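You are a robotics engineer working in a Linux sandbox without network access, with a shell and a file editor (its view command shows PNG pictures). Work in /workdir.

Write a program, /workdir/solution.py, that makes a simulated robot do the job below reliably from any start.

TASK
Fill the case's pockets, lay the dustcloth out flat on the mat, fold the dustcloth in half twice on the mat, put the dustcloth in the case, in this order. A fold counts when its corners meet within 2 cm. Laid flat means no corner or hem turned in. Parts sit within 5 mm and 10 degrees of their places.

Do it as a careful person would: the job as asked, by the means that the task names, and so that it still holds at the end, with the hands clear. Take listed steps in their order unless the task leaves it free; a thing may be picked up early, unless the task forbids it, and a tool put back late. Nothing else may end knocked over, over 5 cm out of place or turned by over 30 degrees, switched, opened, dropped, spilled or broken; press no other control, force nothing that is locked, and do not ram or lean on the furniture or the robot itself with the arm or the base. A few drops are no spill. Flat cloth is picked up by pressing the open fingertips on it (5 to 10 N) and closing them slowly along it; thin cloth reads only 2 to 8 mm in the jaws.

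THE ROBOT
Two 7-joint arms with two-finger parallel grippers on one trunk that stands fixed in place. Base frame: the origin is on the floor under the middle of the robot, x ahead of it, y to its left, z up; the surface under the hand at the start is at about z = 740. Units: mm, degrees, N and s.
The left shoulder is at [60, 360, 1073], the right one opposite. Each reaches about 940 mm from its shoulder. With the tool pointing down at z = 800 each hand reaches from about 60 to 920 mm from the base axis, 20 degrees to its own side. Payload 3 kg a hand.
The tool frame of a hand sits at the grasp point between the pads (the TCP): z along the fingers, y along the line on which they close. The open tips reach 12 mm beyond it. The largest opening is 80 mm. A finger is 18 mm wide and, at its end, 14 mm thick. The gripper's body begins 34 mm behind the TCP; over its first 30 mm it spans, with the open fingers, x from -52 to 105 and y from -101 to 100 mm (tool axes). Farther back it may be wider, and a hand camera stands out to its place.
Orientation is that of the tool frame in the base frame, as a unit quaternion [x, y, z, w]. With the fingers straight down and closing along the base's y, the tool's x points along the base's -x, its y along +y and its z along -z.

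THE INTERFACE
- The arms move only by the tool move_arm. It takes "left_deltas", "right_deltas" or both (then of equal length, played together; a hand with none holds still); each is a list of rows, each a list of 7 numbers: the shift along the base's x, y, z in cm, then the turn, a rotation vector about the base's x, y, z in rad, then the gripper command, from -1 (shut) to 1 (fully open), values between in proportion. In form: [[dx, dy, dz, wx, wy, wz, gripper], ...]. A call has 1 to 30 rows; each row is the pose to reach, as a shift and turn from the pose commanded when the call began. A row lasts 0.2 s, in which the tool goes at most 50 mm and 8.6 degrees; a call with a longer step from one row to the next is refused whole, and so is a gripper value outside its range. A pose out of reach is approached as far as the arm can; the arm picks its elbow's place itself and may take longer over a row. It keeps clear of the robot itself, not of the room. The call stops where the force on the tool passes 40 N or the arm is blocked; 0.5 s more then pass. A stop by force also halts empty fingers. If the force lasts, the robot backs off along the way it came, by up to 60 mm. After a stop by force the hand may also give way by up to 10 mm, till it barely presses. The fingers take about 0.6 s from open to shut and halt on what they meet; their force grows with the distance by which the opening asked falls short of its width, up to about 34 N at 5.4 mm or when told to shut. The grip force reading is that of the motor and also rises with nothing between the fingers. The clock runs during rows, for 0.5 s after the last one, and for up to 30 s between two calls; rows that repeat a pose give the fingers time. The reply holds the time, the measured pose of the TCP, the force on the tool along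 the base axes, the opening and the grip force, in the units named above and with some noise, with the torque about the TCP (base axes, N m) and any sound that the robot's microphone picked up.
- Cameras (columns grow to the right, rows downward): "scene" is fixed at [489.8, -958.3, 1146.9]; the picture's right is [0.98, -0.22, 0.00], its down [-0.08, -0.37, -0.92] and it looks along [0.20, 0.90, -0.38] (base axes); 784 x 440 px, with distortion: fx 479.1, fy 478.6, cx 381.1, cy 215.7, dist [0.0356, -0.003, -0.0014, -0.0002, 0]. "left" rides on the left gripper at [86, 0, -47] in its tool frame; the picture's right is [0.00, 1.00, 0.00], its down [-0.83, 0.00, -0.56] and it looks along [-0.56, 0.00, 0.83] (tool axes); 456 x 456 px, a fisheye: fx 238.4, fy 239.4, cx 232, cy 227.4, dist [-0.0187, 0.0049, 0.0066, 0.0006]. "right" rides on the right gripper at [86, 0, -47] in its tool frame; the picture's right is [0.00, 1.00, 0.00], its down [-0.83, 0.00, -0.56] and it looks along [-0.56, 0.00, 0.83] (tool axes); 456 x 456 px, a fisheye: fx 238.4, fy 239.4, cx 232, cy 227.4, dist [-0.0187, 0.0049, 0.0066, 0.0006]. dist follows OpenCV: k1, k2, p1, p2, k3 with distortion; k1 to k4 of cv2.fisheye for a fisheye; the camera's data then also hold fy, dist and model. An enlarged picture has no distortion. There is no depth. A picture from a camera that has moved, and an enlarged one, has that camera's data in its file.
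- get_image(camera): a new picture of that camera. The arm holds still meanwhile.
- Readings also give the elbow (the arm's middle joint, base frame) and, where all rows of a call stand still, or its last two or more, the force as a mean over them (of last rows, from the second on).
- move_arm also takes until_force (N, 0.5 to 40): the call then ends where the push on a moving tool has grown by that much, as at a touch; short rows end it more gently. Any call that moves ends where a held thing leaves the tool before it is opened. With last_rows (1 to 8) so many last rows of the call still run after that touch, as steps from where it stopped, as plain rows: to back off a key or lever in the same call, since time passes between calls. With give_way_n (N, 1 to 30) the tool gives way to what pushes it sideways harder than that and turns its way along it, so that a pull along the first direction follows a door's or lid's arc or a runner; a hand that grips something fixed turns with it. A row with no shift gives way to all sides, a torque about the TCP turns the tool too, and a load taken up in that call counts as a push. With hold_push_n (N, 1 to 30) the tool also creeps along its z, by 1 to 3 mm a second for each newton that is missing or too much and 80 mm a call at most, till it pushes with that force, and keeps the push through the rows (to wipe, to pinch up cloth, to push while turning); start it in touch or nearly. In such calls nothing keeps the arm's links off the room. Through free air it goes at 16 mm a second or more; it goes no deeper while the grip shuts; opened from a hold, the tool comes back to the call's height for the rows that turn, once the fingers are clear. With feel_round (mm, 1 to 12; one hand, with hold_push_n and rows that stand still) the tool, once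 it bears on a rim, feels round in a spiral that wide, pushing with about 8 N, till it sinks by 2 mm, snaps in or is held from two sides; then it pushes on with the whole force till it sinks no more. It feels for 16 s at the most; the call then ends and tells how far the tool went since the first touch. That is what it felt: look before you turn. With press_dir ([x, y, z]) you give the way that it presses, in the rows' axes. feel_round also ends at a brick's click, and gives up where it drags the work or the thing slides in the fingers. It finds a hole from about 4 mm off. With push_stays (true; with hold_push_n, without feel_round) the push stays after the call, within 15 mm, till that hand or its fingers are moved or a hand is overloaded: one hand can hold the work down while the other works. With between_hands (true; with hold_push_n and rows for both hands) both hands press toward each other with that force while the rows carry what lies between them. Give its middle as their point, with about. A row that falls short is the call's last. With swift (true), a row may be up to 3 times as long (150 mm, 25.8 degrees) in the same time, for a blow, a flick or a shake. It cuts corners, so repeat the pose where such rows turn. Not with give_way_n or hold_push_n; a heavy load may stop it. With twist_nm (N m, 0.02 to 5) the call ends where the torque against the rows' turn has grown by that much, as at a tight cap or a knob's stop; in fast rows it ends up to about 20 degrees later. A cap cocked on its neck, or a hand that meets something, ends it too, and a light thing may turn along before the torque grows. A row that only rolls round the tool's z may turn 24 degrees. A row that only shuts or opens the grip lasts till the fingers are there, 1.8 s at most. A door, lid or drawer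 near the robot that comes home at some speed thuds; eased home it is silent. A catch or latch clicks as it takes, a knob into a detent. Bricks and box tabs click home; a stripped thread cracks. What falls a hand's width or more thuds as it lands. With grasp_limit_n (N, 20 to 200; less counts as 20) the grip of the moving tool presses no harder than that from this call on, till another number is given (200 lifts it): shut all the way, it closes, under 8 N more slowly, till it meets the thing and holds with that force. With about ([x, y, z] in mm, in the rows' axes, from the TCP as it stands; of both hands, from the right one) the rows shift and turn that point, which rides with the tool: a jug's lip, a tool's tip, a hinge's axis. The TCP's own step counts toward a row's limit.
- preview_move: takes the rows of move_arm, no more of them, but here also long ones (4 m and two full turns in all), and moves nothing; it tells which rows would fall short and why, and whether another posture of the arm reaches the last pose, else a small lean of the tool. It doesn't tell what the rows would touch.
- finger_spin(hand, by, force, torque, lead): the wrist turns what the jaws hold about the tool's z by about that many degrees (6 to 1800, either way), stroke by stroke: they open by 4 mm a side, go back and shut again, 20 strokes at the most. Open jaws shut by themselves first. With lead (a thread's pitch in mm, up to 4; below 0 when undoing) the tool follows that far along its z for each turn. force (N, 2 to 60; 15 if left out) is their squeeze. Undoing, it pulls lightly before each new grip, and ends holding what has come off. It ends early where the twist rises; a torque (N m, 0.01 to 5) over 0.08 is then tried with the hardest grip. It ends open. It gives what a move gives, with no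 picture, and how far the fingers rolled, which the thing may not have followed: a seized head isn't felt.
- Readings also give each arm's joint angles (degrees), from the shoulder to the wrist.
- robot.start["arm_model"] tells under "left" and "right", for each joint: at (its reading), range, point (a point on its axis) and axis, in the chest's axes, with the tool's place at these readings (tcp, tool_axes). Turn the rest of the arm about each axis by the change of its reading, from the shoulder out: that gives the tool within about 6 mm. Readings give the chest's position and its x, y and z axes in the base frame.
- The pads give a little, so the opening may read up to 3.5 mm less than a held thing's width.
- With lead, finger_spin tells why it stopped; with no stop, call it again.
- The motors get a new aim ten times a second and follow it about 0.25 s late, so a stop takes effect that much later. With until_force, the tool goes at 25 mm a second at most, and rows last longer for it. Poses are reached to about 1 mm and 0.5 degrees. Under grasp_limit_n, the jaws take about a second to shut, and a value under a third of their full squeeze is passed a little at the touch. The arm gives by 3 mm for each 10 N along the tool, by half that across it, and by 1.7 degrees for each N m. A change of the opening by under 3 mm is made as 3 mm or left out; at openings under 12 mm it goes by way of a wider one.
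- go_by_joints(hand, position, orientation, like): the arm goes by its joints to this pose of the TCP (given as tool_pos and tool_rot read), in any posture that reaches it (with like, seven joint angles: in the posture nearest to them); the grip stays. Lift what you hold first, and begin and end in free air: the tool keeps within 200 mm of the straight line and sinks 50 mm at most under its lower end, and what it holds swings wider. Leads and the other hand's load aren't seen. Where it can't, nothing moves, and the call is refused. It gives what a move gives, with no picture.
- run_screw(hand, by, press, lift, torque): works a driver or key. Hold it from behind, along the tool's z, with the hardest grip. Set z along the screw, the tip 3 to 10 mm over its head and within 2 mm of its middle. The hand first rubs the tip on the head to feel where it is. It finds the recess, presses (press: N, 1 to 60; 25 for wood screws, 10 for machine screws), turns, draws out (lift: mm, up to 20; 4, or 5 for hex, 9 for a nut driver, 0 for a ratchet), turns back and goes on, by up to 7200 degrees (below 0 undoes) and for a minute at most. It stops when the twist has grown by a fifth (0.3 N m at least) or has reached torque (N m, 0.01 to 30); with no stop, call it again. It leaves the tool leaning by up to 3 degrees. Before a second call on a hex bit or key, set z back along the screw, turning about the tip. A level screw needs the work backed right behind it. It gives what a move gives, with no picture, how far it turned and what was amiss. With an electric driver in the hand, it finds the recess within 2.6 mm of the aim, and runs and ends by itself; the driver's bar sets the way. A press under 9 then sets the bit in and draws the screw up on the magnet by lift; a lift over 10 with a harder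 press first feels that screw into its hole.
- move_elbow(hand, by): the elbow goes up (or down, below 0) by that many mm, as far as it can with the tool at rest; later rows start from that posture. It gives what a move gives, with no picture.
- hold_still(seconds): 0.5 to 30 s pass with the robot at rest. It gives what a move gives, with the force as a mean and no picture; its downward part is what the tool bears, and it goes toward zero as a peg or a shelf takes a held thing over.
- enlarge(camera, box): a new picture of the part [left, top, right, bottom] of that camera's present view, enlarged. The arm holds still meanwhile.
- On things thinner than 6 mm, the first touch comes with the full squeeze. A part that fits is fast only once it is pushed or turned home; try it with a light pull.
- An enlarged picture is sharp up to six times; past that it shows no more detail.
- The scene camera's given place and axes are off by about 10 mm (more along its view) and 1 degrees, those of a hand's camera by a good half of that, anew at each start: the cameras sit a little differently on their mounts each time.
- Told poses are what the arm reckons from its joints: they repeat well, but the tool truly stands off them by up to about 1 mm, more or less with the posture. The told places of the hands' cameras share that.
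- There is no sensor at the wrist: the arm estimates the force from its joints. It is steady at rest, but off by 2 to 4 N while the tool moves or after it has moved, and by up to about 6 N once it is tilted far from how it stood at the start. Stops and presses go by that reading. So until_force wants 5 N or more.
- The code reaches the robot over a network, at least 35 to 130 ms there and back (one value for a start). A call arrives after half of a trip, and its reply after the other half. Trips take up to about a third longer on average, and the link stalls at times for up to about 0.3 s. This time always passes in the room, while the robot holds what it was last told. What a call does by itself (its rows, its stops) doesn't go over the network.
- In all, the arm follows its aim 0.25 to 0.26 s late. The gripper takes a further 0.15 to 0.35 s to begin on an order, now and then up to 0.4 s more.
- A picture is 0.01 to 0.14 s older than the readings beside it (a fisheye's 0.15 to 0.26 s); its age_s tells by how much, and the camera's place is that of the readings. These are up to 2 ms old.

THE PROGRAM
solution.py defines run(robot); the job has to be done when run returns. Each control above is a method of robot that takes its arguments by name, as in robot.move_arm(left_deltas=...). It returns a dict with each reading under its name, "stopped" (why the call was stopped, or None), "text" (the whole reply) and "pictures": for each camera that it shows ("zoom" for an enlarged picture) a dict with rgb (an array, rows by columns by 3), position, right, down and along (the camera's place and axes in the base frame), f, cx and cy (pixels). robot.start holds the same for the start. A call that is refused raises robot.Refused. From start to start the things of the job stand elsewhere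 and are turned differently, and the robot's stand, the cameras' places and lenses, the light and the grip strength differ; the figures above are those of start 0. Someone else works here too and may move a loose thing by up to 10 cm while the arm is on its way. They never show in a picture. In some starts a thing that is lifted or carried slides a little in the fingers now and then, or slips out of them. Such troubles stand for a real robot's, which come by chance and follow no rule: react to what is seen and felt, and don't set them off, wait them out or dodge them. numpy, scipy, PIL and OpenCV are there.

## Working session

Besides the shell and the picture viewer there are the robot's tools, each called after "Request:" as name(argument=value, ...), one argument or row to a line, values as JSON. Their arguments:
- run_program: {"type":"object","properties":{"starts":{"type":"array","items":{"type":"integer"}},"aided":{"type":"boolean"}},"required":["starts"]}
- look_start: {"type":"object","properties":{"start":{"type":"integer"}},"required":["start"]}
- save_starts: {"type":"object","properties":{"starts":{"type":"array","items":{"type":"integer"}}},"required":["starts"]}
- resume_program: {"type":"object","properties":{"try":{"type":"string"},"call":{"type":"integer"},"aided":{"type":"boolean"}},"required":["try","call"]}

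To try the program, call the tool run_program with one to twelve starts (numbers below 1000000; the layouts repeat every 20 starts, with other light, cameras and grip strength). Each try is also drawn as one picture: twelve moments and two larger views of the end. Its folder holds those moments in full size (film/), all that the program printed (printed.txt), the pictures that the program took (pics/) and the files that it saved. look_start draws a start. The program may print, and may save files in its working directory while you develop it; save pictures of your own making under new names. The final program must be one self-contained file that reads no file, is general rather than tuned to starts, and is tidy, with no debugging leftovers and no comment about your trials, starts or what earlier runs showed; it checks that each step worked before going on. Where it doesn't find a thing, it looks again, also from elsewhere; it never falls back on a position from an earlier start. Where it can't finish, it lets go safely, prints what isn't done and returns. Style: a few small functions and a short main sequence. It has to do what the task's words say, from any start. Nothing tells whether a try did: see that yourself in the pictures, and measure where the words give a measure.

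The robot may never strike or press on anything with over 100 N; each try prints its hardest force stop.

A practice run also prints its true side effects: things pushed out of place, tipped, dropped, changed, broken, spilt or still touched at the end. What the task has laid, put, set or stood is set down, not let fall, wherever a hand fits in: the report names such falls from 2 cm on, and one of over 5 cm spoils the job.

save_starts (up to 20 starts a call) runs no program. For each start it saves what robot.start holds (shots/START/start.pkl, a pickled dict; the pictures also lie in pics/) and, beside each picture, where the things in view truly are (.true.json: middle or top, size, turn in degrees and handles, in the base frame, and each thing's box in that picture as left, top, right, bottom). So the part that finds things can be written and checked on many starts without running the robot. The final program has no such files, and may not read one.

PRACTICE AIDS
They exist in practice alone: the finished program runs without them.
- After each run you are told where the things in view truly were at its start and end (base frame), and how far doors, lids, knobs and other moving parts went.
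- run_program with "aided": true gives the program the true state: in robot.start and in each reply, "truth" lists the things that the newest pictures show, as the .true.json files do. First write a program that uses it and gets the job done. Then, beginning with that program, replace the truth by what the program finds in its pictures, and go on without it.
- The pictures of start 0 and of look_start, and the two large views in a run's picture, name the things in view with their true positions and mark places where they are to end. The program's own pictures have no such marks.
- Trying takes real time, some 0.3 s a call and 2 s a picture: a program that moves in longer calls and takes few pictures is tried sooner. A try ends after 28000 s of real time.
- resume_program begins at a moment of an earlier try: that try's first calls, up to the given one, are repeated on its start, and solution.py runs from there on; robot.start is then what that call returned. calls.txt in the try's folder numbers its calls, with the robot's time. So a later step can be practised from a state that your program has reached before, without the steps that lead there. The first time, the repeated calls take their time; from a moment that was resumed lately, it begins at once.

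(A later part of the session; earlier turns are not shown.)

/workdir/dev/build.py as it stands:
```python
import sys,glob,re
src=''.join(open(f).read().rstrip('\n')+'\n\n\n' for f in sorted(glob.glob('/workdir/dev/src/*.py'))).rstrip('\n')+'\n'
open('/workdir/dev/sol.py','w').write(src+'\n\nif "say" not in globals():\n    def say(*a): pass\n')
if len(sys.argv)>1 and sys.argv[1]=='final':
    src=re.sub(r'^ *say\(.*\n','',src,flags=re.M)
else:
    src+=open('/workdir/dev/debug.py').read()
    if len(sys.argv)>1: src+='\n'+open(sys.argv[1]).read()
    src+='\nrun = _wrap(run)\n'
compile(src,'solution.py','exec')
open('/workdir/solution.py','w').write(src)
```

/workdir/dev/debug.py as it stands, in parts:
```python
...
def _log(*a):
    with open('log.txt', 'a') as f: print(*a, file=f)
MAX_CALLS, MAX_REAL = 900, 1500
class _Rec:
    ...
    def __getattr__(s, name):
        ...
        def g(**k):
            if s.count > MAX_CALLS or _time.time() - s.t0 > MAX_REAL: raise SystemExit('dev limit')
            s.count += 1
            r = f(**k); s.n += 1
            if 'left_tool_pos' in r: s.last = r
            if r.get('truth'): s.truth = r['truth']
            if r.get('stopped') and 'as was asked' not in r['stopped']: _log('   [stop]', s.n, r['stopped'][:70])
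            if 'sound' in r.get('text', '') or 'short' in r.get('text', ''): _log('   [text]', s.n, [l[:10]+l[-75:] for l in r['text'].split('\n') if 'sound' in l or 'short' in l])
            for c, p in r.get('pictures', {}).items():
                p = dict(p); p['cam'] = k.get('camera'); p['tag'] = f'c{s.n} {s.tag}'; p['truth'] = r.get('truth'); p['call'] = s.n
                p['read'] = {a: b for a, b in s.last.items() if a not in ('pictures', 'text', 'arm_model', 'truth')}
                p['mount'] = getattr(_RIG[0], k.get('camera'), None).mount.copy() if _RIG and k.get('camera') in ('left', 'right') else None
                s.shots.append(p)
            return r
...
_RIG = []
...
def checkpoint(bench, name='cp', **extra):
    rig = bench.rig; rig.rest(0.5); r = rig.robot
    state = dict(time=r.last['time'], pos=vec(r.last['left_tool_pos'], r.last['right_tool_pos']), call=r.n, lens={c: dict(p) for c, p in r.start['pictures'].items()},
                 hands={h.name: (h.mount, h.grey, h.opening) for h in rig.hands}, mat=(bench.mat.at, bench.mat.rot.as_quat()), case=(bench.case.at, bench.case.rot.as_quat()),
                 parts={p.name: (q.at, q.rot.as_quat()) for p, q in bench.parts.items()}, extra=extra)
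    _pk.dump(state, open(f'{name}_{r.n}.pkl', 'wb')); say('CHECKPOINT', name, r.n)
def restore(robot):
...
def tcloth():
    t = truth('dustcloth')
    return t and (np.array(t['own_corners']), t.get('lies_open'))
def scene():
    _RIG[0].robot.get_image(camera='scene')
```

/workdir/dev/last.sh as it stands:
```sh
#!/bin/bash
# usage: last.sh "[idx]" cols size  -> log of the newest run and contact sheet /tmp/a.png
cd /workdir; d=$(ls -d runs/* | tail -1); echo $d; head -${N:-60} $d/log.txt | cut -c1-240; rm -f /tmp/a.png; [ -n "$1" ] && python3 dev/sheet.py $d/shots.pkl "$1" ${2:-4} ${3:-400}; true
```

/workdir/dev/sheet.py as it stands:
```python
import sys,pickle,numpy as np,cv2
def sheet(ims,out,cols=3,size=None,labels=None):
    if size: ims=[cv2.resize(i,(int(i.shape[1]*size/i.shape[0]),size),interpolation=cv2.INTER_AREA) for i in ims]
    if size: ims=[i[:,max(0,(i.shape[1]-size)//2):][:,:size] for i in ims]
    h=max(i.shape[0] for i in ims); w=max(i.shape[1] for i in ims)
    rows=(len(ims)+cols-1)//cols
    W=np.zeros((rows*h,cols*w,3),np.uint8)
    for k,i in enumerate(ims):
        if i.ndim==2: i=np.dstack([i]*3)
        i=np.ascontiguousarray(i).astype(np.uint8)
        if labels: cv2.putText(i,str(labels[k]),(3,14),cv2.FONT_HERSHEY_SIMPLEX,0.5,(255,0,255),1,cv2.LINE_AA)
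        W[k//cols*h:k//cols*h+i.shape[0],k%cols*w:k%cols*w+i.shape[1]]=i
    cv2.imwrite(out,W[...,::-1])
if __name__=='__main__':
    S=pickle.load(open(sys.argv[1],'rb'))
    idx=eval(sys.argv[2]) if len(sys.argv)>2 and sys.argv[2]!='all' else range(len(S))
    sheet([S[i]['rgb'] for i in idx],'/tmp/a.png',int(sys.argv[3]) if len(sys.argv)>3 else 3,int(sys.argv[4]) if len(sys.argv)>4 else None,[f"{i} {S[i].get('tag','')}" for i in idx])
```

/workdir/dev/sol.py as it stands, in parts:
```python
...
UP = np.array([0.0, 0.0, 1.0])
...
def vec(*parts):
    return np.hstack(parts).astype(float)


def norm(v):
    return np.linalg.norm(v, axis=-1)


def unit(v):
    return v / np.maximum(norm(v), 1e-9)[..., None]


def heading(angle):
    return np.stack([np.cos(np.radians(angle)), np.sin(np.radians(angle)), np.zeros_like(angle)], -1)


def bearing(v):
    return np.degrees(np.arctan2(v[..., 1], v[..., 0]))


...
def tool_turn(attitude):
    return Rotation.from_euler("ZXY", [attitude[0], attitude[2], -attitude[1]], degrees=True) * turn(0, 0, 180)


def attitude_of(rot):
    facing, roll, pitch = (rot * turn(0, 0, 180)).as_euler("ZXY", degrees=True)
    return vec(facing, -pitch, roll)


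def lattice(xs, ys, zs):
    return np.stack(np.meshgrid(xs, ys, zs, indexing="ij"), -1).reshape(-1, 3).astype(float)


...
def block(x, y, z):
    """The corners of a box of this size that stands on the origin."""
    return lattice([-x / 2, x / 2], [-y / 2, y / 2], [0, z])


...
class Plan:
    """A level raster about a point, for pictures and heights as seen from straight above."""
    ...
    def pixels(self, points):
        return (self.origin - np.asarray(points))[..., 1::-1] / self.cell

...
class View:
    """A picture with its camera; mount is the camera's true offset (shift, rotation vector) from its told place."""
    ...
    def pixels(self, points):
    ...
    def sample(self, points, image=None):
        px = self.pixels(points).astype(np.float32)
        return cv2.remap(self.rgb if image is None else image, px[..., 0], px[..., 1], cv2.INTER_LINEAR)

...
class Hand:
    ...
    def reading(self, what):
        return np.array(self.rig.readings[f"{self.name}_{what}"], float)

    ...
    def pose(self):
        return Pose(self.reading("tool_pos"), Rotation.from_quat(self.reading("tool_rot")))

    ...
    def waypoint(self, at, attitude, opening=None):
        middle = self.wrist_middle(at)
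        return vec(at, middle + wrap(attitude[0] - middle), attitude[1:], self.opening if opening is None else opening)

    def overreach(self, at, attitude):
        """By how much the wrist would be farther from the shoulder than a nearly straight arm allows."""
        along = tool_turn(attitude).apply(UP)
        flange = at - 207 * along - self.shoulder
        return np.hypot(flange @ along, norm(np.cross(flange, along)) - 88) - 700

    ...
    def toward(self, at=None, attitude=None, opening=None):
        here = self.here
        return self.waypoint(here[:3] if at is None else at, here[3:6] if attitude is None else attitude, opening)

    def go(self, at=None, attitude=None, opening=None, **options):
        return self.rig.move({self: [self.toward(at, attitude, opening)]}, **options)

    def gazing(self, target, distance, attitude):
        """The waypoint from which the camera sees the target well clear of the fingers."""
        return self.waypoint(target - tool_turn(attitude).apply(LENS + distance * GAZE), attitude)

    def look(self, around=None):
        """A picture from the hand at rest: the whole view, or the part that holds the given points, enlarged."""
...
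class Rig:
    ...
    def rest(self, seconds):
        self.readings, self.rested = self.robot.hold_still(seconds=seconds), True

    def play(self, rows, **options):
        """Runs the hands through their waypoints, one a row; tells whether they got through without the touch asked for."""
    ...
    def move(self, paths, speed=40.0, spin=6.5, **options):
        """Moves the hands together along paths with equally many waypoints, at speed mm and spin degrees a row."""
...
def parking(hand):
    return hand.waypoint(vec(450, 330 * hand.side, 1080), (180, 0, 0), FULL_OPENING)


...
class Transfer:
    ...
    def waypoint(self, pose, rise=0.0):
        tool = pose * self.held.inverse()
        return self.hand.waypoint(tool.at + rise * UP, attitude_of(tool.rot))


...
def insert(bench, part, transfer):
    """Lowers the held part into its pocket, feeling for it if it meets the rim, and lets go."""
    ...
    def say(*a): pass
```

View /tmp/a.png

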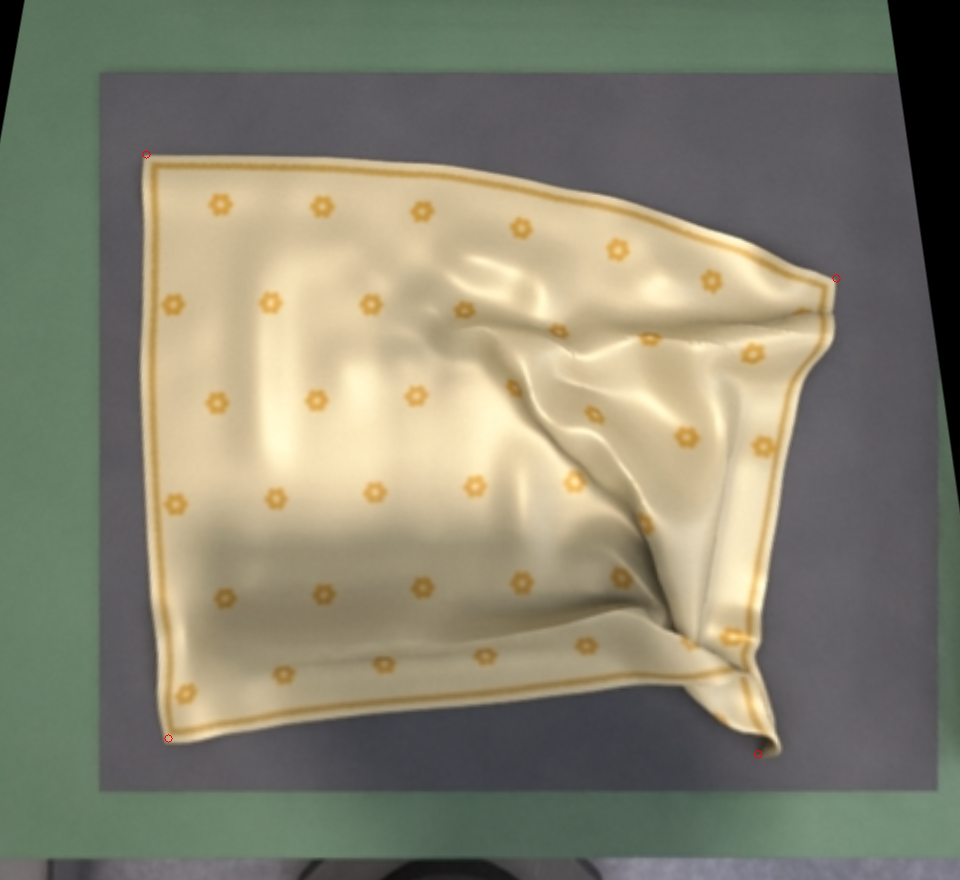

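```bash
cd /workdir && cat > dev/xp.py <<'E'
MAX_CALLS, MAX_REAL = 200, 700
def tipped(attitude, angle, way=0.0):
    return attitude_of(Rotation.from_rotvec(np.radians(angle)*heading(way-90.0))*tool_turn(attitude))
def tip_wp(hand, point, attitude, opening, floor=742):
    rot=tool_turn(attitude); tip=rot.apply([0,0,12]); low=rot.apply(lattice([-9,9],[0],[12]))[:,2].min()
    return hand.waypoint(vec(point[:2]-tip[:2],floor+0.6-low),attitude,opening)
def pinch(hand, point, attitude, opening=30, press=2.0, rows=10, push=7, floor=742, last=0):
    rig=hand.rig; h=hand
    w=tip_wp(hand,point,attitude,opening,floor)
    far=norm(h.pose.at[:2]-w[:2])>10
    rig.move({h:[vec(w[:2],max(h.pose.at[2],w[2]+(60 if far else 12)),w[3:]),w+vec(0,0,12,0,0,0,0)]})
    h.go(w[:3]-4*UP,w[3:6],until_force=5,speed=1.5); z=h.pose.at[2]
    h.go(h.pose.at-press*UP,speed=0.7); f=h.reading('contact_force')[2]; t=rig.readings['time']
    try: rig.play({h:[h.toward(h.pose.at+vec(0.05*(k%2+1),0,0),opening=o) for k,o in enumerate([*np.linspace(opening,last,rows),0,0,0])]},**(dict(hold_push_n=push,press_dir=[0,0,-1]) if push else {}))
    except Mishap: say('MISHAP')
    t=rig.readings['time']-t; z1=h.pose.at[2]; f1=h.reading('contact_force')[2]; h.go(h.pose.at+8*UP,speed=4)
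    say('pinch',h.name,point[:2],vec(attitude),(opening,press,rows,push,last),'touch',z-w[2],f,'end',z1-w[2],f1,'dt',t,'WIDTH',h.reading('width'))
    return h.reading('width')>0.6
def tc():
    t=tcloth(); return t and (t[0].astype(int).tolist(),t[1])
def top(rig,z=380):
    L,R=rig.hands
    rig.move({h:[h.toward(h.pose.at+60*UP)] for h in rig.hands})
    rig.move({R:[R.gazing(vec(730,-40,742),z,(0,20,0))],L:[L.waypoint(vec(500,330,1050),(90,0,0))]}); v=R.look(vec(730,-40,742)+block(340,420,0)); say(tc()); return v
def release(rig,hands,away=None,opening=30):
    rig.move({h:[h.toward(opening=opening)]*2+[h.toward(h.pose.at+40*UP+(away[h] if away else 0),opening=opening)] for h in hands},speed=10)
def side(box=(250,120,560,320)):
    _RIG[0].robot.enlarge(camera='scene',box=list(box))
E
cat dev/xp.py > dev/x3.py; cat >> dev/x3.py <<'E'
def run(robot):
    bench=restore(robot); rig=bench.rig; L,R=rig.hands
    rig.move({R:[R.toward(vec(620,-200,950),(-130,0,0))]})
    # far corners: hold and lay the other way round is not possible; take near ones
    for op,inset in ((40,30),(46,30)):
        if pinch(L,vec(591,126,742)+inset*heading(-45.),(135,0,0),op): break
    for op,inset in ((40,30),(46,30)):
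        if pinch(R,vec(583,-172,742)+inset*heading(25.),(-155,0,0),op,push=0): break
    L.look(); R.look()
    Y={L:-50+160,R:-50-160}; A={h:(135*h.side,0,0) for h in rig.hands}
    rig.move({h:[h.toward(vec(700,Y[h],900),A[h]),h.toward(vec(760,Y[h],1070),A[h])] for h in rig.hands},speed=20)
    rig.rest(1.0); scene(); say(tc(),L.reading('width'),R.reading('width'),L.reading('contact_force'),R.reading('contact_force'))
    checkpoint(bench,'cpx')
    rig.move({h:[h.waypoint(vec(885,Y[h],1050),tipped(A[h],35)),h.waypoint(vec(860,Y[h],1005),tipped(A[h],30)),h.waypoint(vec(620,Y[h],770),A[h]),h.waypoint(vec(600,Y[h],757),A[h])] for h in rig.hands},speed=20)
    scene(); say(tc())
    release(rig,rig.hands,opening=40); top(rig)
    checkpoint(bench,'cpx')
E
python3 dev/build.py dev/x3.py; python3 -c "
import json;print(json.load(open('/workdir/runs/023_start4/pics/308_scene.json')))"
```

```text
{'position': [76.1, -1199.7, 1153.5], 'right': [0.8854, -0.4648, 0.0], 'down': [-0.1217, -0.2319, -0.9651], 'along': [0.4485, 0.8545, -0.2619], 'f': 598.4, 'cx': 381.1, 'cy': 215.7, 'fy': 597.8, 'dist': [0.0356, -0.003, -0.0014, -0.0002, 0], 'model': 'radial', 'age_s': 0.077}
```

Request:
resume_program(
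  try="023_start4",
  call=275,
  aided=true,
)

```text
start 4: the program ran to its end; ended at 486 s after 26 calls; force stops 3, the hardest at 40 N; side effects: none; picture: runs/024_start4/film.png
truly, at the start (base frame, mm): grease pot middle [625.0, 47.0, 763.0], turned 94.0 degrees; thread lock bottle middle [718.0, 119.0, 782.0], turned 86.0 degrees; tape roll middle [808.0, -160.0, 754.0], turned -58.0 degrees; wax stick middle [802.0, 55.0, 773.0], turned -166.0 degrees; bit box middle [664.0, -173.0, 756.0], turned 96.0 degrees; short screwdriver middle [761.0, -34.0, 756.0], turned -142.0 degrees; dustcloth middle [804.0, 258.0, 764.0], its own corners [[733.0, 298.0, 741.0], [778.0, 188.0, 740.0], [819.0, 167.0, 741.0], [877.0, 369.0, 743.0]], 24% lying open; mat top [745.0, -50.0, 742.0], turned -90.0 degrees; case top [676.0, -410.0, 744.0], turned -90.0 degrees
truly, at the end (base frame, mm): grease pot middle [888.0, -325.0, 793.0], turned 45.0 degrees; thread lock bottle middle [894.0, -399.0, 812.0], turned 52.0 degrees; tape roll middle [814.0, -332.0, 784.0], turned -87.0 degrees; wax stick middle [814.0, -404.0, 803.0], turned 169.0 degrees; bit box middle [812.0, -482.0, 786.0], turned 90.0 degrees; short screwdriver middle [891.0, -480.0, 794.0], turned 135.0 degrees; dustcloth middle [722.0, -57.0, 745.0], its own corners [[869.0, 118.0, 743.0], [844.0, -235.0, 744.0], [582.0, -228.0, 743.0], [599.0, 108.0, 743.0]], 90% lying open; mat top [745.0, -50.0, 742.0], turned -90.0 degrees; case top [676.0, -410.0, 744.0], turned -90.0 degrees; leaflet middle [1067.0, -87.0, 873.0], turned -91.0 degrees
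```

```bash
cd /workdir && dev/last.sh all 3 440
```

```text
runs/024_start4
restored /workdir/runs/023_start4/cpx_275.pkl 0.2236067977500203
[281 t449.1] pinch left [612.2 104.8] [135.   0.   0.] (40, 2.0, 10, 7, 0) touch 1.3 6.5 end 0.9 7.8 dt 8.6 WIDTH 2.0
   [stop] 285 stopped in row 5 (right hand): the force on the tool passed its limit 
[285 t457.7] MISHAP
[286 t459.4] pinch right [ 610.2 -159.3] [-155.    0.    0.] (40, 2.0, 10, 0, 0) touch 0.2 4.6 end 0.0 2.4 dt 2.3 WIDTH 2.6
[292 t466.5] ([[726, 108, 795], [768, -235, 822], [740, -220, 1072], [737, 119, 1071]], 0.1) 2.3 3.0 [  0.2 -10.4  -0.1] [ 0.8  8.6 -0.8]
[293 t467.7] CHECKPOINT cpx 293
[295 t474.1] ([[869, 118, 743], [844, -235, 744], [584, -227, 760], [601, 111, 742]], 0.84)
[300 t484.8] ([[869, 118, 743], [844, -235, 744], [582, -228, 743], [599, 108, 743]], 0.9)
[301 t485.9] CHECKPOINT cpx 301
real 80 cpu 1
```

View /tmp/a.png

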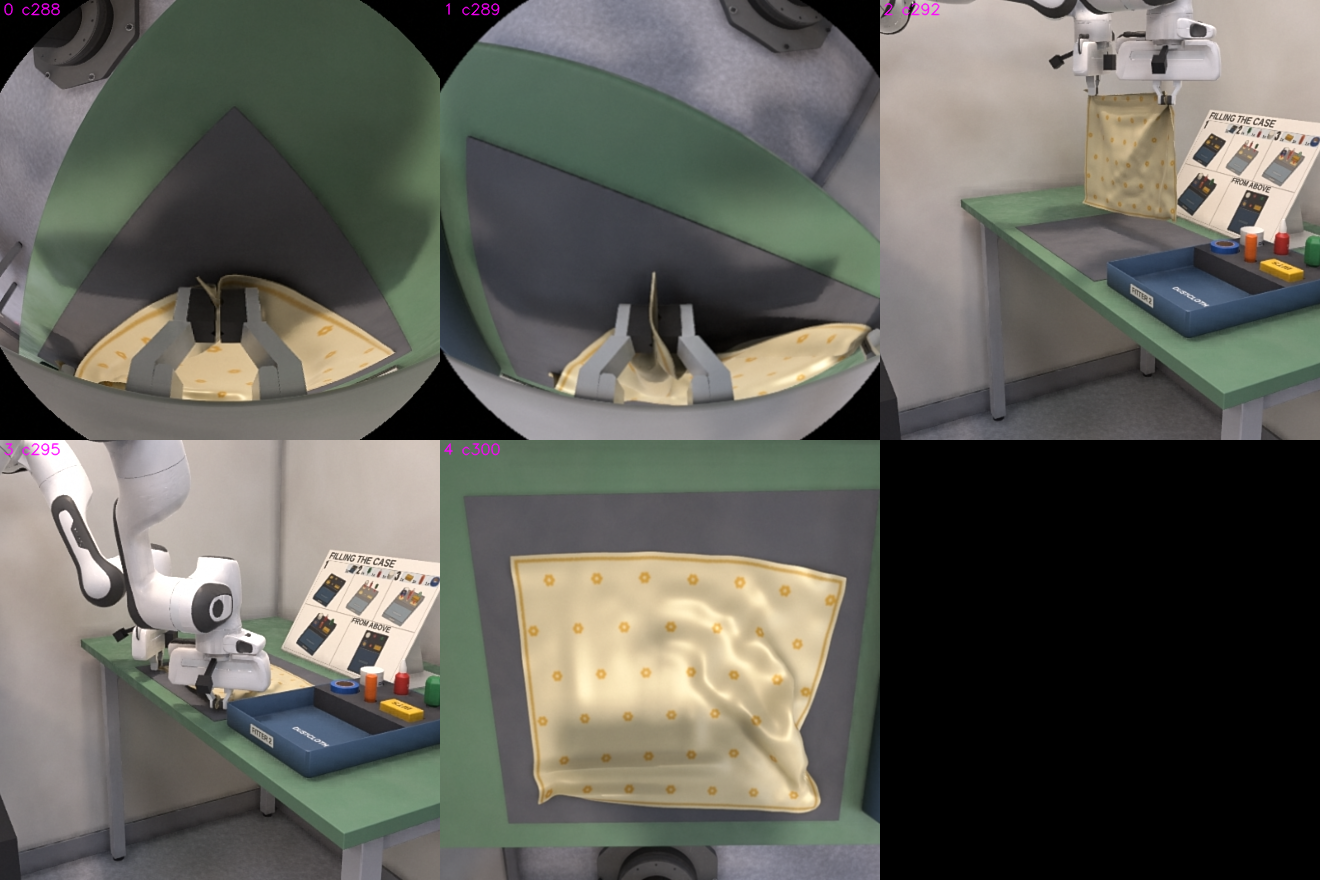

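```bash
cd /workdir && tail -28 runs/024_start4/calls.txt | cut -c1-330; cat runs/024_start4/printed.txt | head
```

```text
274 423.4 s enlarge
275 424.5 s hold_still
276 429.4 s move_arm
277 435.8 s move_arm
278 438.4 s move_arm
279 439.6 s move_arm
280 448.2 s move_arm
281 449.1 s move_arm
282 451.5 s move_arm
283 454.2 s move_arm
284 455.4 s move_arm
285 457.7 s move_arm
286 459.4 s move_arm
287 460.4 s hold_still
288 460.5 s get_image
289 460.6 s get_image
290 465.0 s move_arm
291 466.5 s hold_still
292 466.6 s get_image
293 467.7 s hold_still
294 474.1 s move_arm
295 474.1 s get_image
296 477.8 s move_arm
297 478.7 s move_arm
298 483.7 s move_arm
299 484.8 s hold_still
300 484.8 s enlarge
301 485.9 s hold_still
```

```bash
cd /workdir && python3 - <<'E'
s=open('dev/debug.py').read()
s=s.replace("""_log('   [stop]', s.n, r['stopped'][:70])""","""_log('   [stop]', s.n, r['stopped'][:int(VERBOSE)], r.get('left_contact_force'), r.get('right_contact_force'))""").replace("MAX_CALLS, MAX_REAL = 900, 1500","MAX_CALLS, MAX_REAL, VERBOSE = 900, 1500, 70")
open('dev/debug.py','w').write(s)
E
cat dev/xp.py > dev/x3.py; cat >> dev/x3.py <<'E'
VERBOSE=400
def run(robot):
    bench=restore(robot); rig=bench.rig; L,R=rig.hands
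    rig.move({R:[parking(R)]})
    for x,op,inset,push,rows in ((820,30,30,7,8),(780,30,20,7,8),(740,30,10,7,8),(700,20,22,7,6),(660,40,35,7,10),(820,30,8,0,8)):
        rig.move({L:[L.waypoint(vec(x-30,90,900),(180,0,0))]}); L.look()
        c=tcloth()[0]; y=np.interp(x,[c[3][0],c[0][0]],[c[3][1],c[0][1]])
        pinch(L,vec(x,y-inset,742),(180,-5,0),op,push=push,rows=rows,press=2 if push else 0.7)
        L.go(L.pose.at+12*UP,speed=6); L.look(); say(tc(),L.reading('width'))
        L.go(L.pose.at-19*UP,speed=6); release(rig,[L],opening=op)
    top(rig)
E
python3 dev/build.py dev/x3.py
```

```text
(no output)
```

Request:
resume_program(
  try="024_start4",
  call=301,
  aided=true,
)

```text
start 4: the program ran to its end; ended at 627 s after 83 calls; force stops 1, the hardest at 40 N; side effects: none; picture: runs/025_start4/film.png
truly, at the start (base frame, mm): grease pot middle [625.0, 47.0, 763.0], turned 94.0 degrees; thread lock bottle middle [718.0, 119.0, 782.0], turned 86.0 degrees; tape roll middle [808.0, -160.0, 754.0], turned -58.0 degrees; wax stick middle [802.0, 55.0, 773.0], turned -166.0 degrees; bit box middle [664.0, -173.0, 756.0], turned 96.0 degrees; short screwdriver middle [761.0, -34.0, 756.0], turned -142.0 degrees; dustcloth middle [804.0, 258.0, 764.0], its own corners [[733.0, 298.0, 741.0], [778.0, 188.0, 740.0], [819.0, 167.0, 741.0], [877.0, 369.0, 743.0]], 24% lying open; mat top [745.0, -50.0, 742.0], turned -90.0 degrees; case top [676.0, -410.0, 744.0], turned -90.0 degrees
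truly, at the end (base frame, mm): grease pot middle [888.0, -325.0, 793.0], turned 45.0 degrees; thread lock bottle middle [894.0, -399.0, 812.0], turned 52.0 degrees; tape roll middle [814.0, -332.0, 784.0], turned -87.0 degrees; wax stick middle [814.0, -404.0, 803.0], turned 169.0 degrees; bit box middle [812.0, -482.0, 786.0], turned 90.0 degrees; short screwdriver middle [891.0, -480.0, 794.0], turned 135.0 degrees; dustcloth middle [720.0, -43.0, 745.0], its own corners [[862.0, 128.0, 743.0], [847.0, -220.0, 744.0], [584.0, -213.0, 743.0], [602.0, 112.0, 743.0]], 88% lying open; mat top [745.0, -50.0, 742.0], turned -90.0 degrees; case top [676.0, -410.0, 744.0], turned -90.0 degrees; leaflet middle [1067.0, -87.0, 873.0], turned -91.0 degrees
```

```bash
cd /workdir && d=$(ls -d runs/* | tail -1); cat $d/log.txt | cut -c1-520;  python3 dev/sheet.py $d/shots.pkl "[1,3,5,7,9,11,10,12]" 4 400
```

```text
restored /workdir/runs/024_start4/cpx_301.pkl 0.331662479035534
[310 t507.0] pinch left [820.   86.2] [180.  -5.   0.] (30, 2, 8, 7, 0) touch 0.9 4.7 end 0.8 7.4 dt 3.6 WIDTH 5.0
[313 t509.1] ([[858, 118, 743], [847, -222, 744], [585, -227, 743], [598, 110, 743]], 0.85) 5.0
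[323 t527.2] pinch left [780.   93.5] [180.  -5.   0.] (30, 2, 8, 7, 0) touch 0.8 4.1 end 0.9 7.8 dt 4.1 WIDTH 1.7
[326 t529.2] ([[862, 128, 743], [847, -220, 744], [589, -223, 743], [598, 110, 743]], 0.86) 1.7
[336 t551.5] pinch left [740.  110.2] [180.  -5.   0.] (30, 2, 8, 7, 0) touch 0.6 5.6 end 0.5 6.6 dt 9.3 WIDTH 0.0
[339 t553.5] ([[862, 129, 743], [847, -220, 744], [588, -223, 743], [598, 110, 743]], 0.87) 0.0
[349 t570.7] pinch left [700.   95.3] [180.  -5.   0.] (20, 2, 6, 7, 0) touch 1.1 6.5 end 0.9 7.7 dt 3.8 WIDTH 0.0
[352 t572.7] ([[862, 129, 743], [847, -220, 744], [588, -223, 743], [598, 110, 743]], 0.87) 0.0
[362 t593.9] pinch left [660.   80.2] [180.  -5.   0.] (40, 2, 10, 7, 0) touch 0.9 5.1 end 0.8 7.1 dt 8.6 WIDTH 5.3
[365 t596.0] ([[862, 129, 743], [847, -220, 744], [584, -213, 743], [608, 106, 743]], 0.86) 5.3
[375 t612.7] pinch left [820.  118.3] [180.  -5.   0.] (30, 0.7, 8, 0, 0) touch 0.7 3.8 end 0.7 3.0 dt 3.8 WIDTH 0.0
[378 t614.8] ([[862, 127, 743], [847, -220, 744], [584, -213, 743], [602, 112, 743]], 0.88) 0.0
[384 t626.8] ([[862, 128, 743], [847, -220, 744], [584, -213, 743], [602, 112, 743]], 0.88)
real 170 cpu 1
```

View /tmp/a.png

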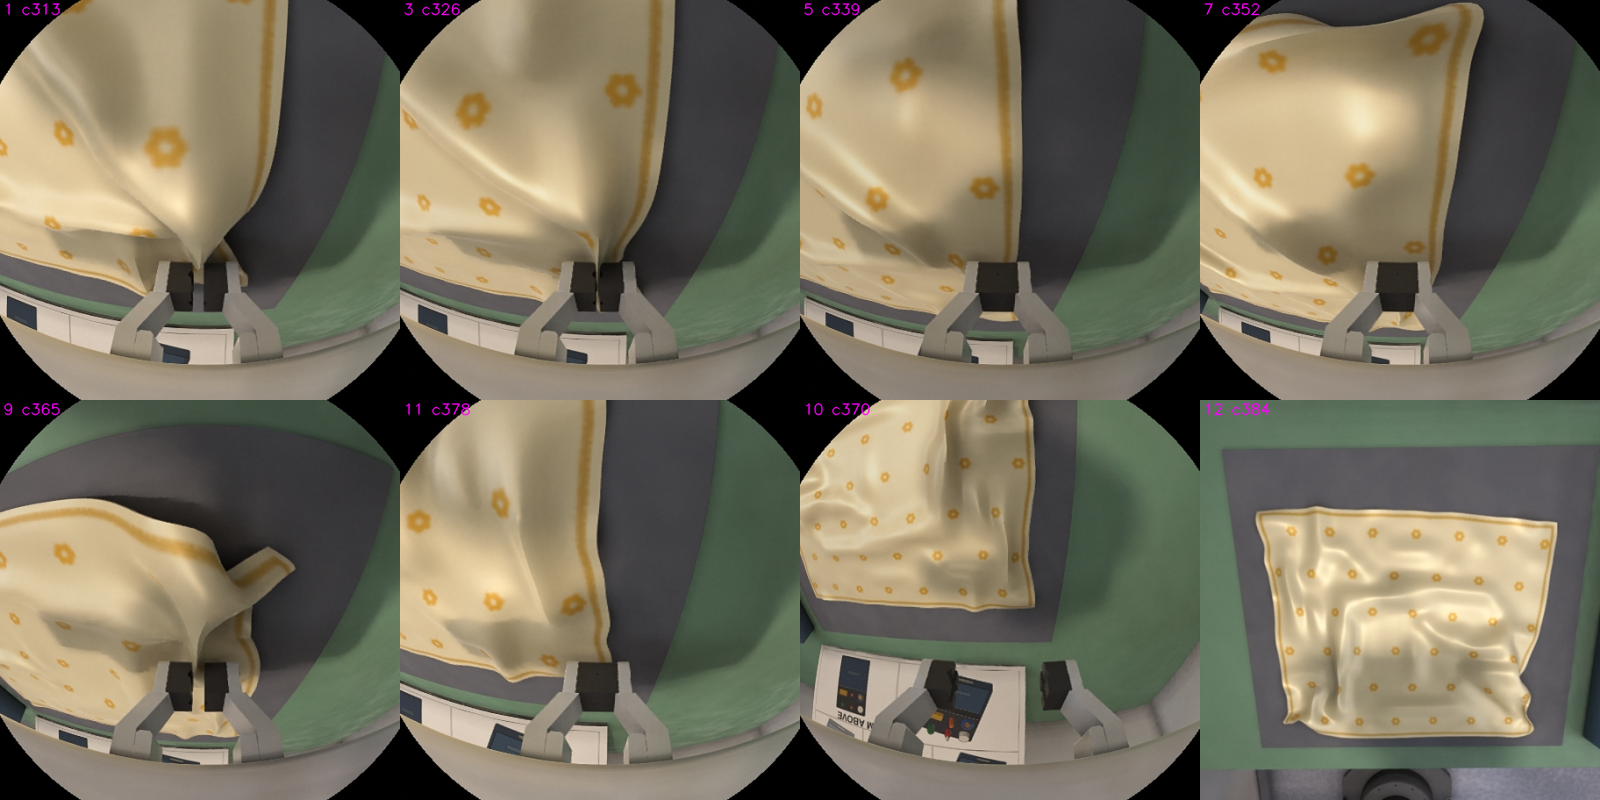

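```bash
cd /workdir && cat >> dev/xp.py <<'E'
def touch(hand, point, attitude, opening, floor=742, press=0.0):
    w=tip_wp(hand,point,attitude,opening,floor)
    hand.rig.move({hand:[vec(w[:2],max(hand.pose.at[2],w[2]+60),w[3:]),w+vec(0,0,10,0,0,0,0)]})
    hand.go(w[:3]-4*UP,w[3:6],until_force=5,speed=1.5)
    return hand.pose.at[2]-w[2]
def lean_for(hand, point, facing):
    for lean in range(0,50,5):
        a=tipped((facing,0,0),lean,bearing(point-hand.shoulder))
        if hand.overreach(vec(point[:2],800),a)<-5: break
    return a
E
cat dev/xp.py > dev/x3.py; cat >> dev/x3.py <<'E'
VERBOSE=400
def run(robot):
    bench=restore(robot); rig=bench.rig; L,R=rig.hands
    T=np.array([(885,125,742),(885,-235,742),(585,-235,742),(585,125,742)],float); mid=T.mean(0)
    rig.move({R:[parking(R)]})
    for pair in (((L,0),(R,2)),((L,3),(R,1))):
        c=tcloth()[0]; sl={}
        for h,i in pair:
            inward=unit(np.sign(mid-T[i]))*25
            a=lean_for(h,T[i],90*h.side)
            say(touch(h,c[i]+inward,a,0),a,h.reading('contact_force'))
            sl[h]=[h.toward(h.pose.at+vec((T[i]-c[i])[:2],0)-inward*0.2)]
        try: rig.move(sl,speed=4,hold_push_n=6,press_dir=[0,0,-1])
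        except Mishap as m: say(m)
        say(L.reading('contact_force'),R.reading('contact_force'),L.pose.at-sl[L][0][:3],R.pose.at-sl[R][0][:3])
        top(rig)
    checkpoint(bench,'cpx')
E
python3 dev/build.py dev/x3.py
```

```text
(no output)
```

Request:
resume_program(
  try="024_start4",
  call=301,
  aided=true,
)

```text
start 4: the program crashed; ended at 516 s after 11 calls; force stops 0; side effects: none; picture: runs/026_start4/film.png
truly, at the start (base frame, mm): grease pot middle [625.0, 47.0, 763.0], turned 94.0 degrees; thread lock bottle middle [718.0, 119.0, 782.0], turned 86.0 degrees; tape roll middle [808.0, -160.0, 754.0], turned -58.0 degrees; wax stick middle [802.0, 55.0, 773.0], turned -166.0 degrees; bit box middle [664.0, -173.0, 756.0], turned 96.0 degrees; short screwdriver middle [761.0, -34.0, 756.0], turned -142.0 degrees; dustcloth middle [804.0, 258.0, 764.0], its own corners [[733.0, 298.0, 741.0], [778.0, 188.0, 740.0], [819.0, 167.0, 741.0], [877.0, 369.0, 743.0]], 24% lying open; mat top [745.0, -50.0, 742.0], turned -90.0 degrees; case top [676.0, -410.0, 744.0], turned -90.0 degrees
truly, at the end (base frame, mm): grease pot middle [888.0, -325.0, 793.0], turned 45.0 degrees; thread lock bottle middle [894.0, -399.0, 812.0], turned 52.0 degrees; tape roll middle [814.0, -332.0, 784.0], turned -87.0 degrees; wax stick middle [814.0, -404.0, 803.0], turned 169.0 degrees; bit box middle [812.0, -482.0, 786.0], turned 90.0 degrees; short screwdriver middle [891.0, -480.0, 794.0], turned 135.0 degrees; dustcloth middle [723.0, -57.0, 745.0], its own corners [[875.0, 119.0, 743.0], [844.0, -235.0, 744.0], [581.0, -236.0, 743.0], [598.0, 109.0, 743.0]], 92% lying open; mat top [745.0, -50.0, 742.0], turned -90.0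 degrees; case top [676.0, -410.0, 744.0], turned -90.0 degrees; leaflet middle [1067.0, -87.0, 873.0], turned -91.0 degrees
Traceback (most recent call last):
  File "solution.py", line 925, in run
    try: fn(rec)
         ~~^^^^^
  File "solution.py", line 1004, in run
    say(touch(h,c[i]+inward,a,0),a,h.reading('contact_force'))
        ~~~~~^^^^^^^^^^^^^^^^^^^
  File "solution.py", line 986, in touch
    hand.rig.move({hand:[vec(w[:2],max(hand.pose.at[2],w[2]+60),w[3:]),w+vec(0,0,10,0,0,0,0)]})
    ~~~~~~~~~~~~~^^^^^^^^^^^^^^^^^^^^^^^^^^^^^^^^^^^^^^^^^^^^^^^^^^^^^^^^^^^^^^^^^^^^^^^^^^^^^^
  File "solution.py", line 347, in move
    raise Mishap("a pose was out of reach")
<run_path>.Mishap: a pose was out of reach
```

```bash
cd /workdir; d=$(ls -d runs/* | tail -1); cat $d/log.txt | cut -c1-520;  python3 dev/sheet.py $d/shots.pkl all 3 456
```

```text
restored /workdir/runs/024_start4/cpx_301.pkl 0.331662479035534
[304 t498.1] 7.1 [ 92.3  -9.  -28.7] [ 0.5 -0.1  2.1]
[306 t505.2] 1.6 [-90.  -0.  -0.] [-0.6 -0.9  1.3]
[307 t507.0] [-3.2 -1.8  4.9] [0.9 5.  6.3] [-1.2 -0.9 -0.2] [ 0.7  2.1 -0.4]
[311 t513.5] ([[875, 119, 743], [844, -235, 744], [581, -236, 743], [598, 109, 743]], 0.92)
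   [text] 312 ['left hand (row 9: the arm would meet the other arm; short by 36.0 mm and 0.0 degrees)']
real 34 cpu 1
```

View /tmp/a.png

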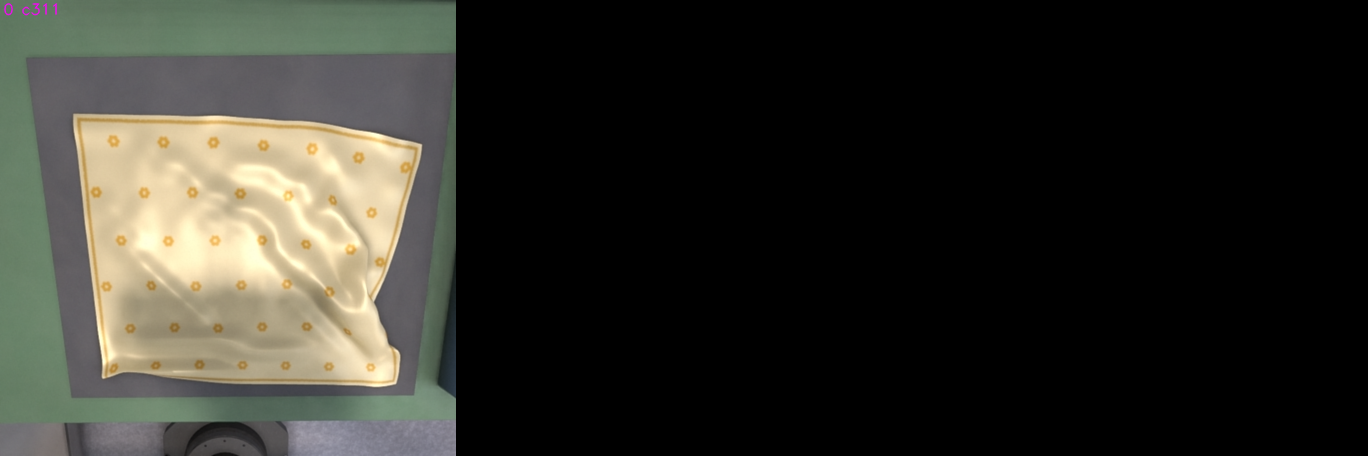

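```bash
cd /workdir && python3 - <<'E'
s=open('dev/xp.py').read()
s=s.replace("low=rot.apply(lattice([-9,9],[0],[12]))[:,2].min()","low=rot.apply(lattice([-9,9],[-opening/2-14,opening/2+14],[12]))[:,2].min()")
s+='''
def both_up(rig):
    rig.move({h:[h.toward(vec(h.pose.at[:2],max(h.pose.at[2],900))),h.waypoint(vec(650,-50+200*h.side,900),(60*h.side,0,0))] for h in rig.hands})
def lean0(hand, point, facing):
    for lean in range(0,50,3):
        if hand.overreach(vec(point[:2],790),(facing,lean,0))<0: break
    return (facing,lean,0)
'''
open('dev/xp.py','w').write(s)
E
cat dev/xp.py > dev/x3.py; cat >> dev/x3.py <<'E'
VERBOSE=400
def run(robot):
    bench=restore(robot); rig=bench.rig; L,R=rig.hands
    T=np.array([(880,125,742),(880,-235,742),(580,-235,742),(580,125,742)],float); mid=T.mean(0)
    for pair in (((L,3),(R,1)),((L,0),(R,2))):
        both_up(rig)
        c=tcloth()[0]; sl={}
        for h,i in pair:
            inward=unit(np.sign(mid-T[i]))*25
            a=lean0(h,T[i],10*h.side if i<2 else 90*h.side)
            say(touch(h,c[i]+inward,a,0),a,h.reading('contact_force'))
            sl[h]=[h.toward(h.pose.at+vec((T[i]-c[i])[:2],0)-inward*0.2)]
        try: rig.move(sl,speed=4,hold_push_n=6,press_dir=[0,0,-1])
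        except Mishap as m: say(m)
        say(L.reading('contact_force'),R.reading('contact_force'),L.pose.at-sl[L][0][:3],R.pose.at-sl[R][0][:3])
        top(rig)
    checkpoint(bench,'cpx')
E
python3 dev/build.py dev/x3.py
```

```text
(no output)
```

Request:
resume_program(
  try="024_start4",
  call=301,
  aided=true,
)

```text
start 4: the program ran to its end; ended at 528 s after 21 calls; force stops 0; side effects: none; picture: runs/027_start4/film.png
truly, at the start (base frame, mm): grease pot middle [625.0, 47.0, 763.0], turned 94.0 degrees; thread lock bottle middle [718.0, 119.0, 782.0], turned 86.0 degrees; tape roll middle [808.0, -160.0, 754.0], turned -58.0 degrees; wax stick middle [802.0, 55.0, 773.0], turned -166.0 degrees; bit box middle [664.0, -173.0, 756.0], turned 96.0 degrees; short screwdriver middle [761.0, -34.0, 756.0], turned -142.0 degrees; dustcloth middle [804.0, 258.0, 764.0], its own corners [[733.0, 298.0, 741.0], [778.0, 188.0, 740.0], [819.0, 167.0, 741.0], [877.0, 369.0, 743.0]], 24% lying open; mat top [745.0, -50.0, 742.0], turned -90.0 degrees; case top [676.0, -410.0, 744.0], turned -90.0 degrees
truly, at the end (base frame, mm): grease pot middle [896.0, -334.0, 793.0], turned 44.0 degrees; thread lock bottle middle [902.0, -408.0, 812.0], turned 51.0 degrees; tape roll middle [823.0, -342.0, 784.0], turned -108.0 degrees; wax stick middle [821.0, -411.0, 803.0], turned 168.0 degrees; bit box middle [818.0, -489.0, 786.0], turned 89.0 degrees; short screwdriver middle [896.0, -488.0, 794.0], turned 134.0 degrees; dustcloth middle [720.0, -55.0, 744.0], its own corners [[872.0, 122.0, 743.0], [844.0, -233.0, 744.0], [578.0, -233.0, 743.0], [592.0, 102.0, 743.0]], 93% lying open; mat top [745.0, -50.0, 742.0], turned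 -90.0 degrees; case top [683.0, -415.0, 744.0], turned -91.0 degrees; leaflet middle [1067.0, -87.0, 873.0], turned -91.0 degrees
```

```bash
cd /workdir; d=$(ls -d runs/* | tail -1); cat $d/log.txt | cut -c1-520;  python3 dev/sheet.py $d/shots.pkl all 2 456
```

```text
restored /workdir/runs/024_start4/cpx_301.pkl 0.331662479035534
[304 t492.9] 7.5 (90, 0, 0) [-0.9  1.7  2.2]
[306 t497.7] 4.7 (-10, 18, 0) [ 2.4 -1.3  1.7]
[307 t500.2] [ 4.4 -2.3  5.6] [ 0.7 -1.6  5.5] [ 1.6 -1.5 -6.1] [-0.5 -0.5 -4.2]
[311 t505.6] ([[868, 120, 743], [844, -234, 744], [581, -227, 743], [593, 101, 743]], 0.92)
[314 t514.6] 0.9 (10, 30, 0) [-0.5 -0.7  1.7]
[316 t519.1] 1.5 (-90, 0, 0) [ 1.3 -0.4  0. ]
[317 t520.7] [-5.1 -3.4  8.6] [3.4 3.7 5.9] [-1.2 -2.2 -0.5] [ 1.1  2.8 -0.3]
[321 t526.5] ([[872, 122, 743], [844, -233, 744], [578, -233, 743], [592, 102, 743]], 0.93)
[322 t527.6] CHECKPOINT cpx 322
real 53 cpu 1
```

View /tmp/a.png

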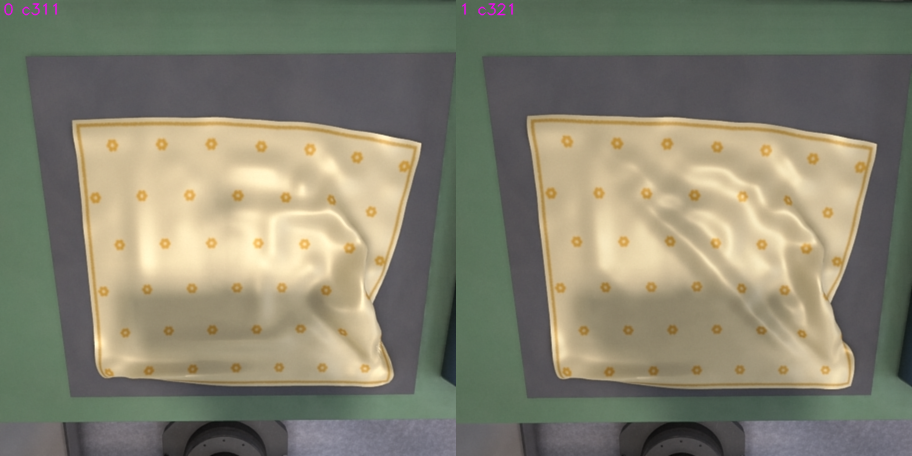

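```bash
cd /workdir && cat > dev/plan.py <<'E'
import sys,pickle,glob; sys.path.insert(0,'/workdir/dev')
from sol import *
from sheet import sheet
d=sys.argv[1] if sys.argv[1]!='-' else sorted(glob.glob('/workdir/runs/*'))[-1]
S=pickle.load(open(d+'/shots.pkl','rb'))
idx=eval(sys.argv[2]); cell=float(sys.argv[3]) if len(sys.argv)>3 else 0.6
c=eval(sys.argv[5]) if len(sys.argv)>5 else (735,-40,190,220)
ims=[]
for i in idx:
    p=S[i]; v=View(p,p['mount']); plan=Plan(vec(c[0],c[1],743),c[2],c[3],cell); im=v.sample(plan.points)
    for t in p['truth'] or []:
        if t['name']=='dustcloth':
            for k,q in enumerate(t['own_corners']): cv2.circle(im,tuple(int(a) for a in plan.pixels(q)),4,[(255,0,0),(0,0,255)][k%2],1)
    ims.append(im)
sheet(ims,'/tmp/a.png',int(sys.argv[4]) if len(sys.argv)>4 else 2,None,[f"{i} {S[i]['tag']}" for i in idx])
E
python3 dev/plan.py - "[1]" 0.45 1
```

```text
(no output)
```

View /tmp/a.png

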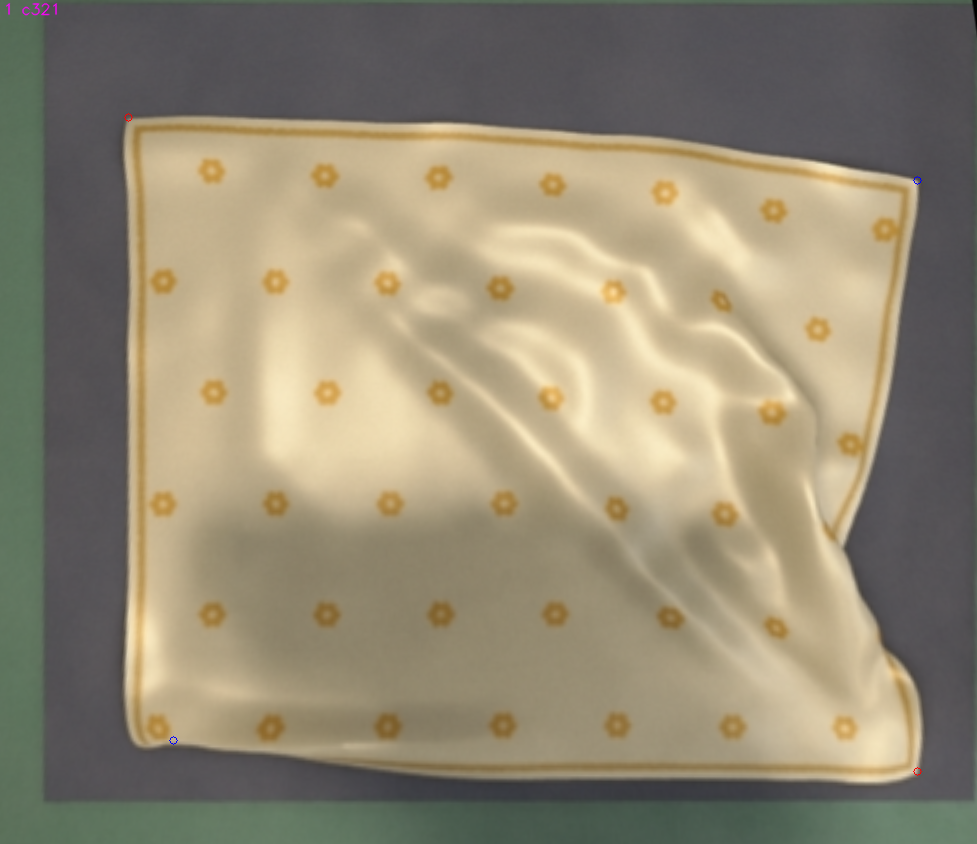

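```bash
cd /workdir && cat >> dev/xp.py <<'E'
def hem_pinch(h, corner, along, inward, facing=None, opening=30, side=8, inset=8, lean=None, **k):
    p=vec(corner[:2],742)+heading(float(along))*(opening/2+side)+heading(float(inward))*inset
    f=inward+180 if facing is None else facing
    a=lean0(h,p,f) if lean is None else (f,lean,0)
    return pinch(h,p,a,opening,rows=int(opening/3.7),**k)
def unpinch(rig,hands,opening=34,slide=None,push=4):
    rows={h:[h.toward()]*3+[h.toward(h.pose.at+(slide[h]*k/8 if slide else 0)+vec(0.05*(k%2),0,0),opening=opening*k/8) for k in range(1,9)] for h in hands}
    try: rig.play({h:r+[r[-1]]*2 for h,r in rows.items()},hold_push_n=push,press_dir=[0,0,-1])
    except Mishap as m: say(m)
    say('unpinched',*[vec(h.pose.at,h.reading('contact_force'),h.reading('width')) for h in hands])
E
cat dev/xp.py > dev/x3.py; cat >> dev/x3.py <<'E'
VERBOSE=400
def run(robot):
    bench=restore(robot); rig=bench.rig; L,R=rig.hands
    both_up(rig); c=tcloth()[0]
    for sd in (8,11,14):
        if hem_pinch(L,c[0],-92,178,side=sd): break
    for sd in (8,11,14):
        if hem_pinch(R,c[1],80,170,side=sd): break
    L.look(); R.look()
    Y={L:-30+162,R:-30-162}
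    rig.move({h:[h.toward(vec(760,Y[h]-12*h.side,900),(0,10,0)),h.toward(vec(600,Y[h],1075),(0,0,0))] for h in rig.hands},speed=20)
    rig.rest(1.0); scene(); say(tc(),L.reading('width'),R.reading('width'),L.reading('contact_force'),R.reading('contact_force'))
    checkpoint(bench,'cpx')
    rig.move({h:[h.waypoint(vec(545,Y[h],1065),(0,0,0)),h.waypoint(vec(560,Y[h],1040),(0,0,0)),h.waypoint(vec(830,Y[h],775),(0,20,0)),h.waypoint(vec(866,Y[h],759),(0,20,0))] for h in rig.hands},speed=20)
    scene(); say(tc()); L.look(); R.look()
    unpinch(rig,rig.hands,slide={h:vec(0,3*h.side,0) for h in rig.hands}); top(rig)
    checkpoint(bench,'cpx')
E
python3 dev/build.py dev/x3.py
```

```text
(no output)
```

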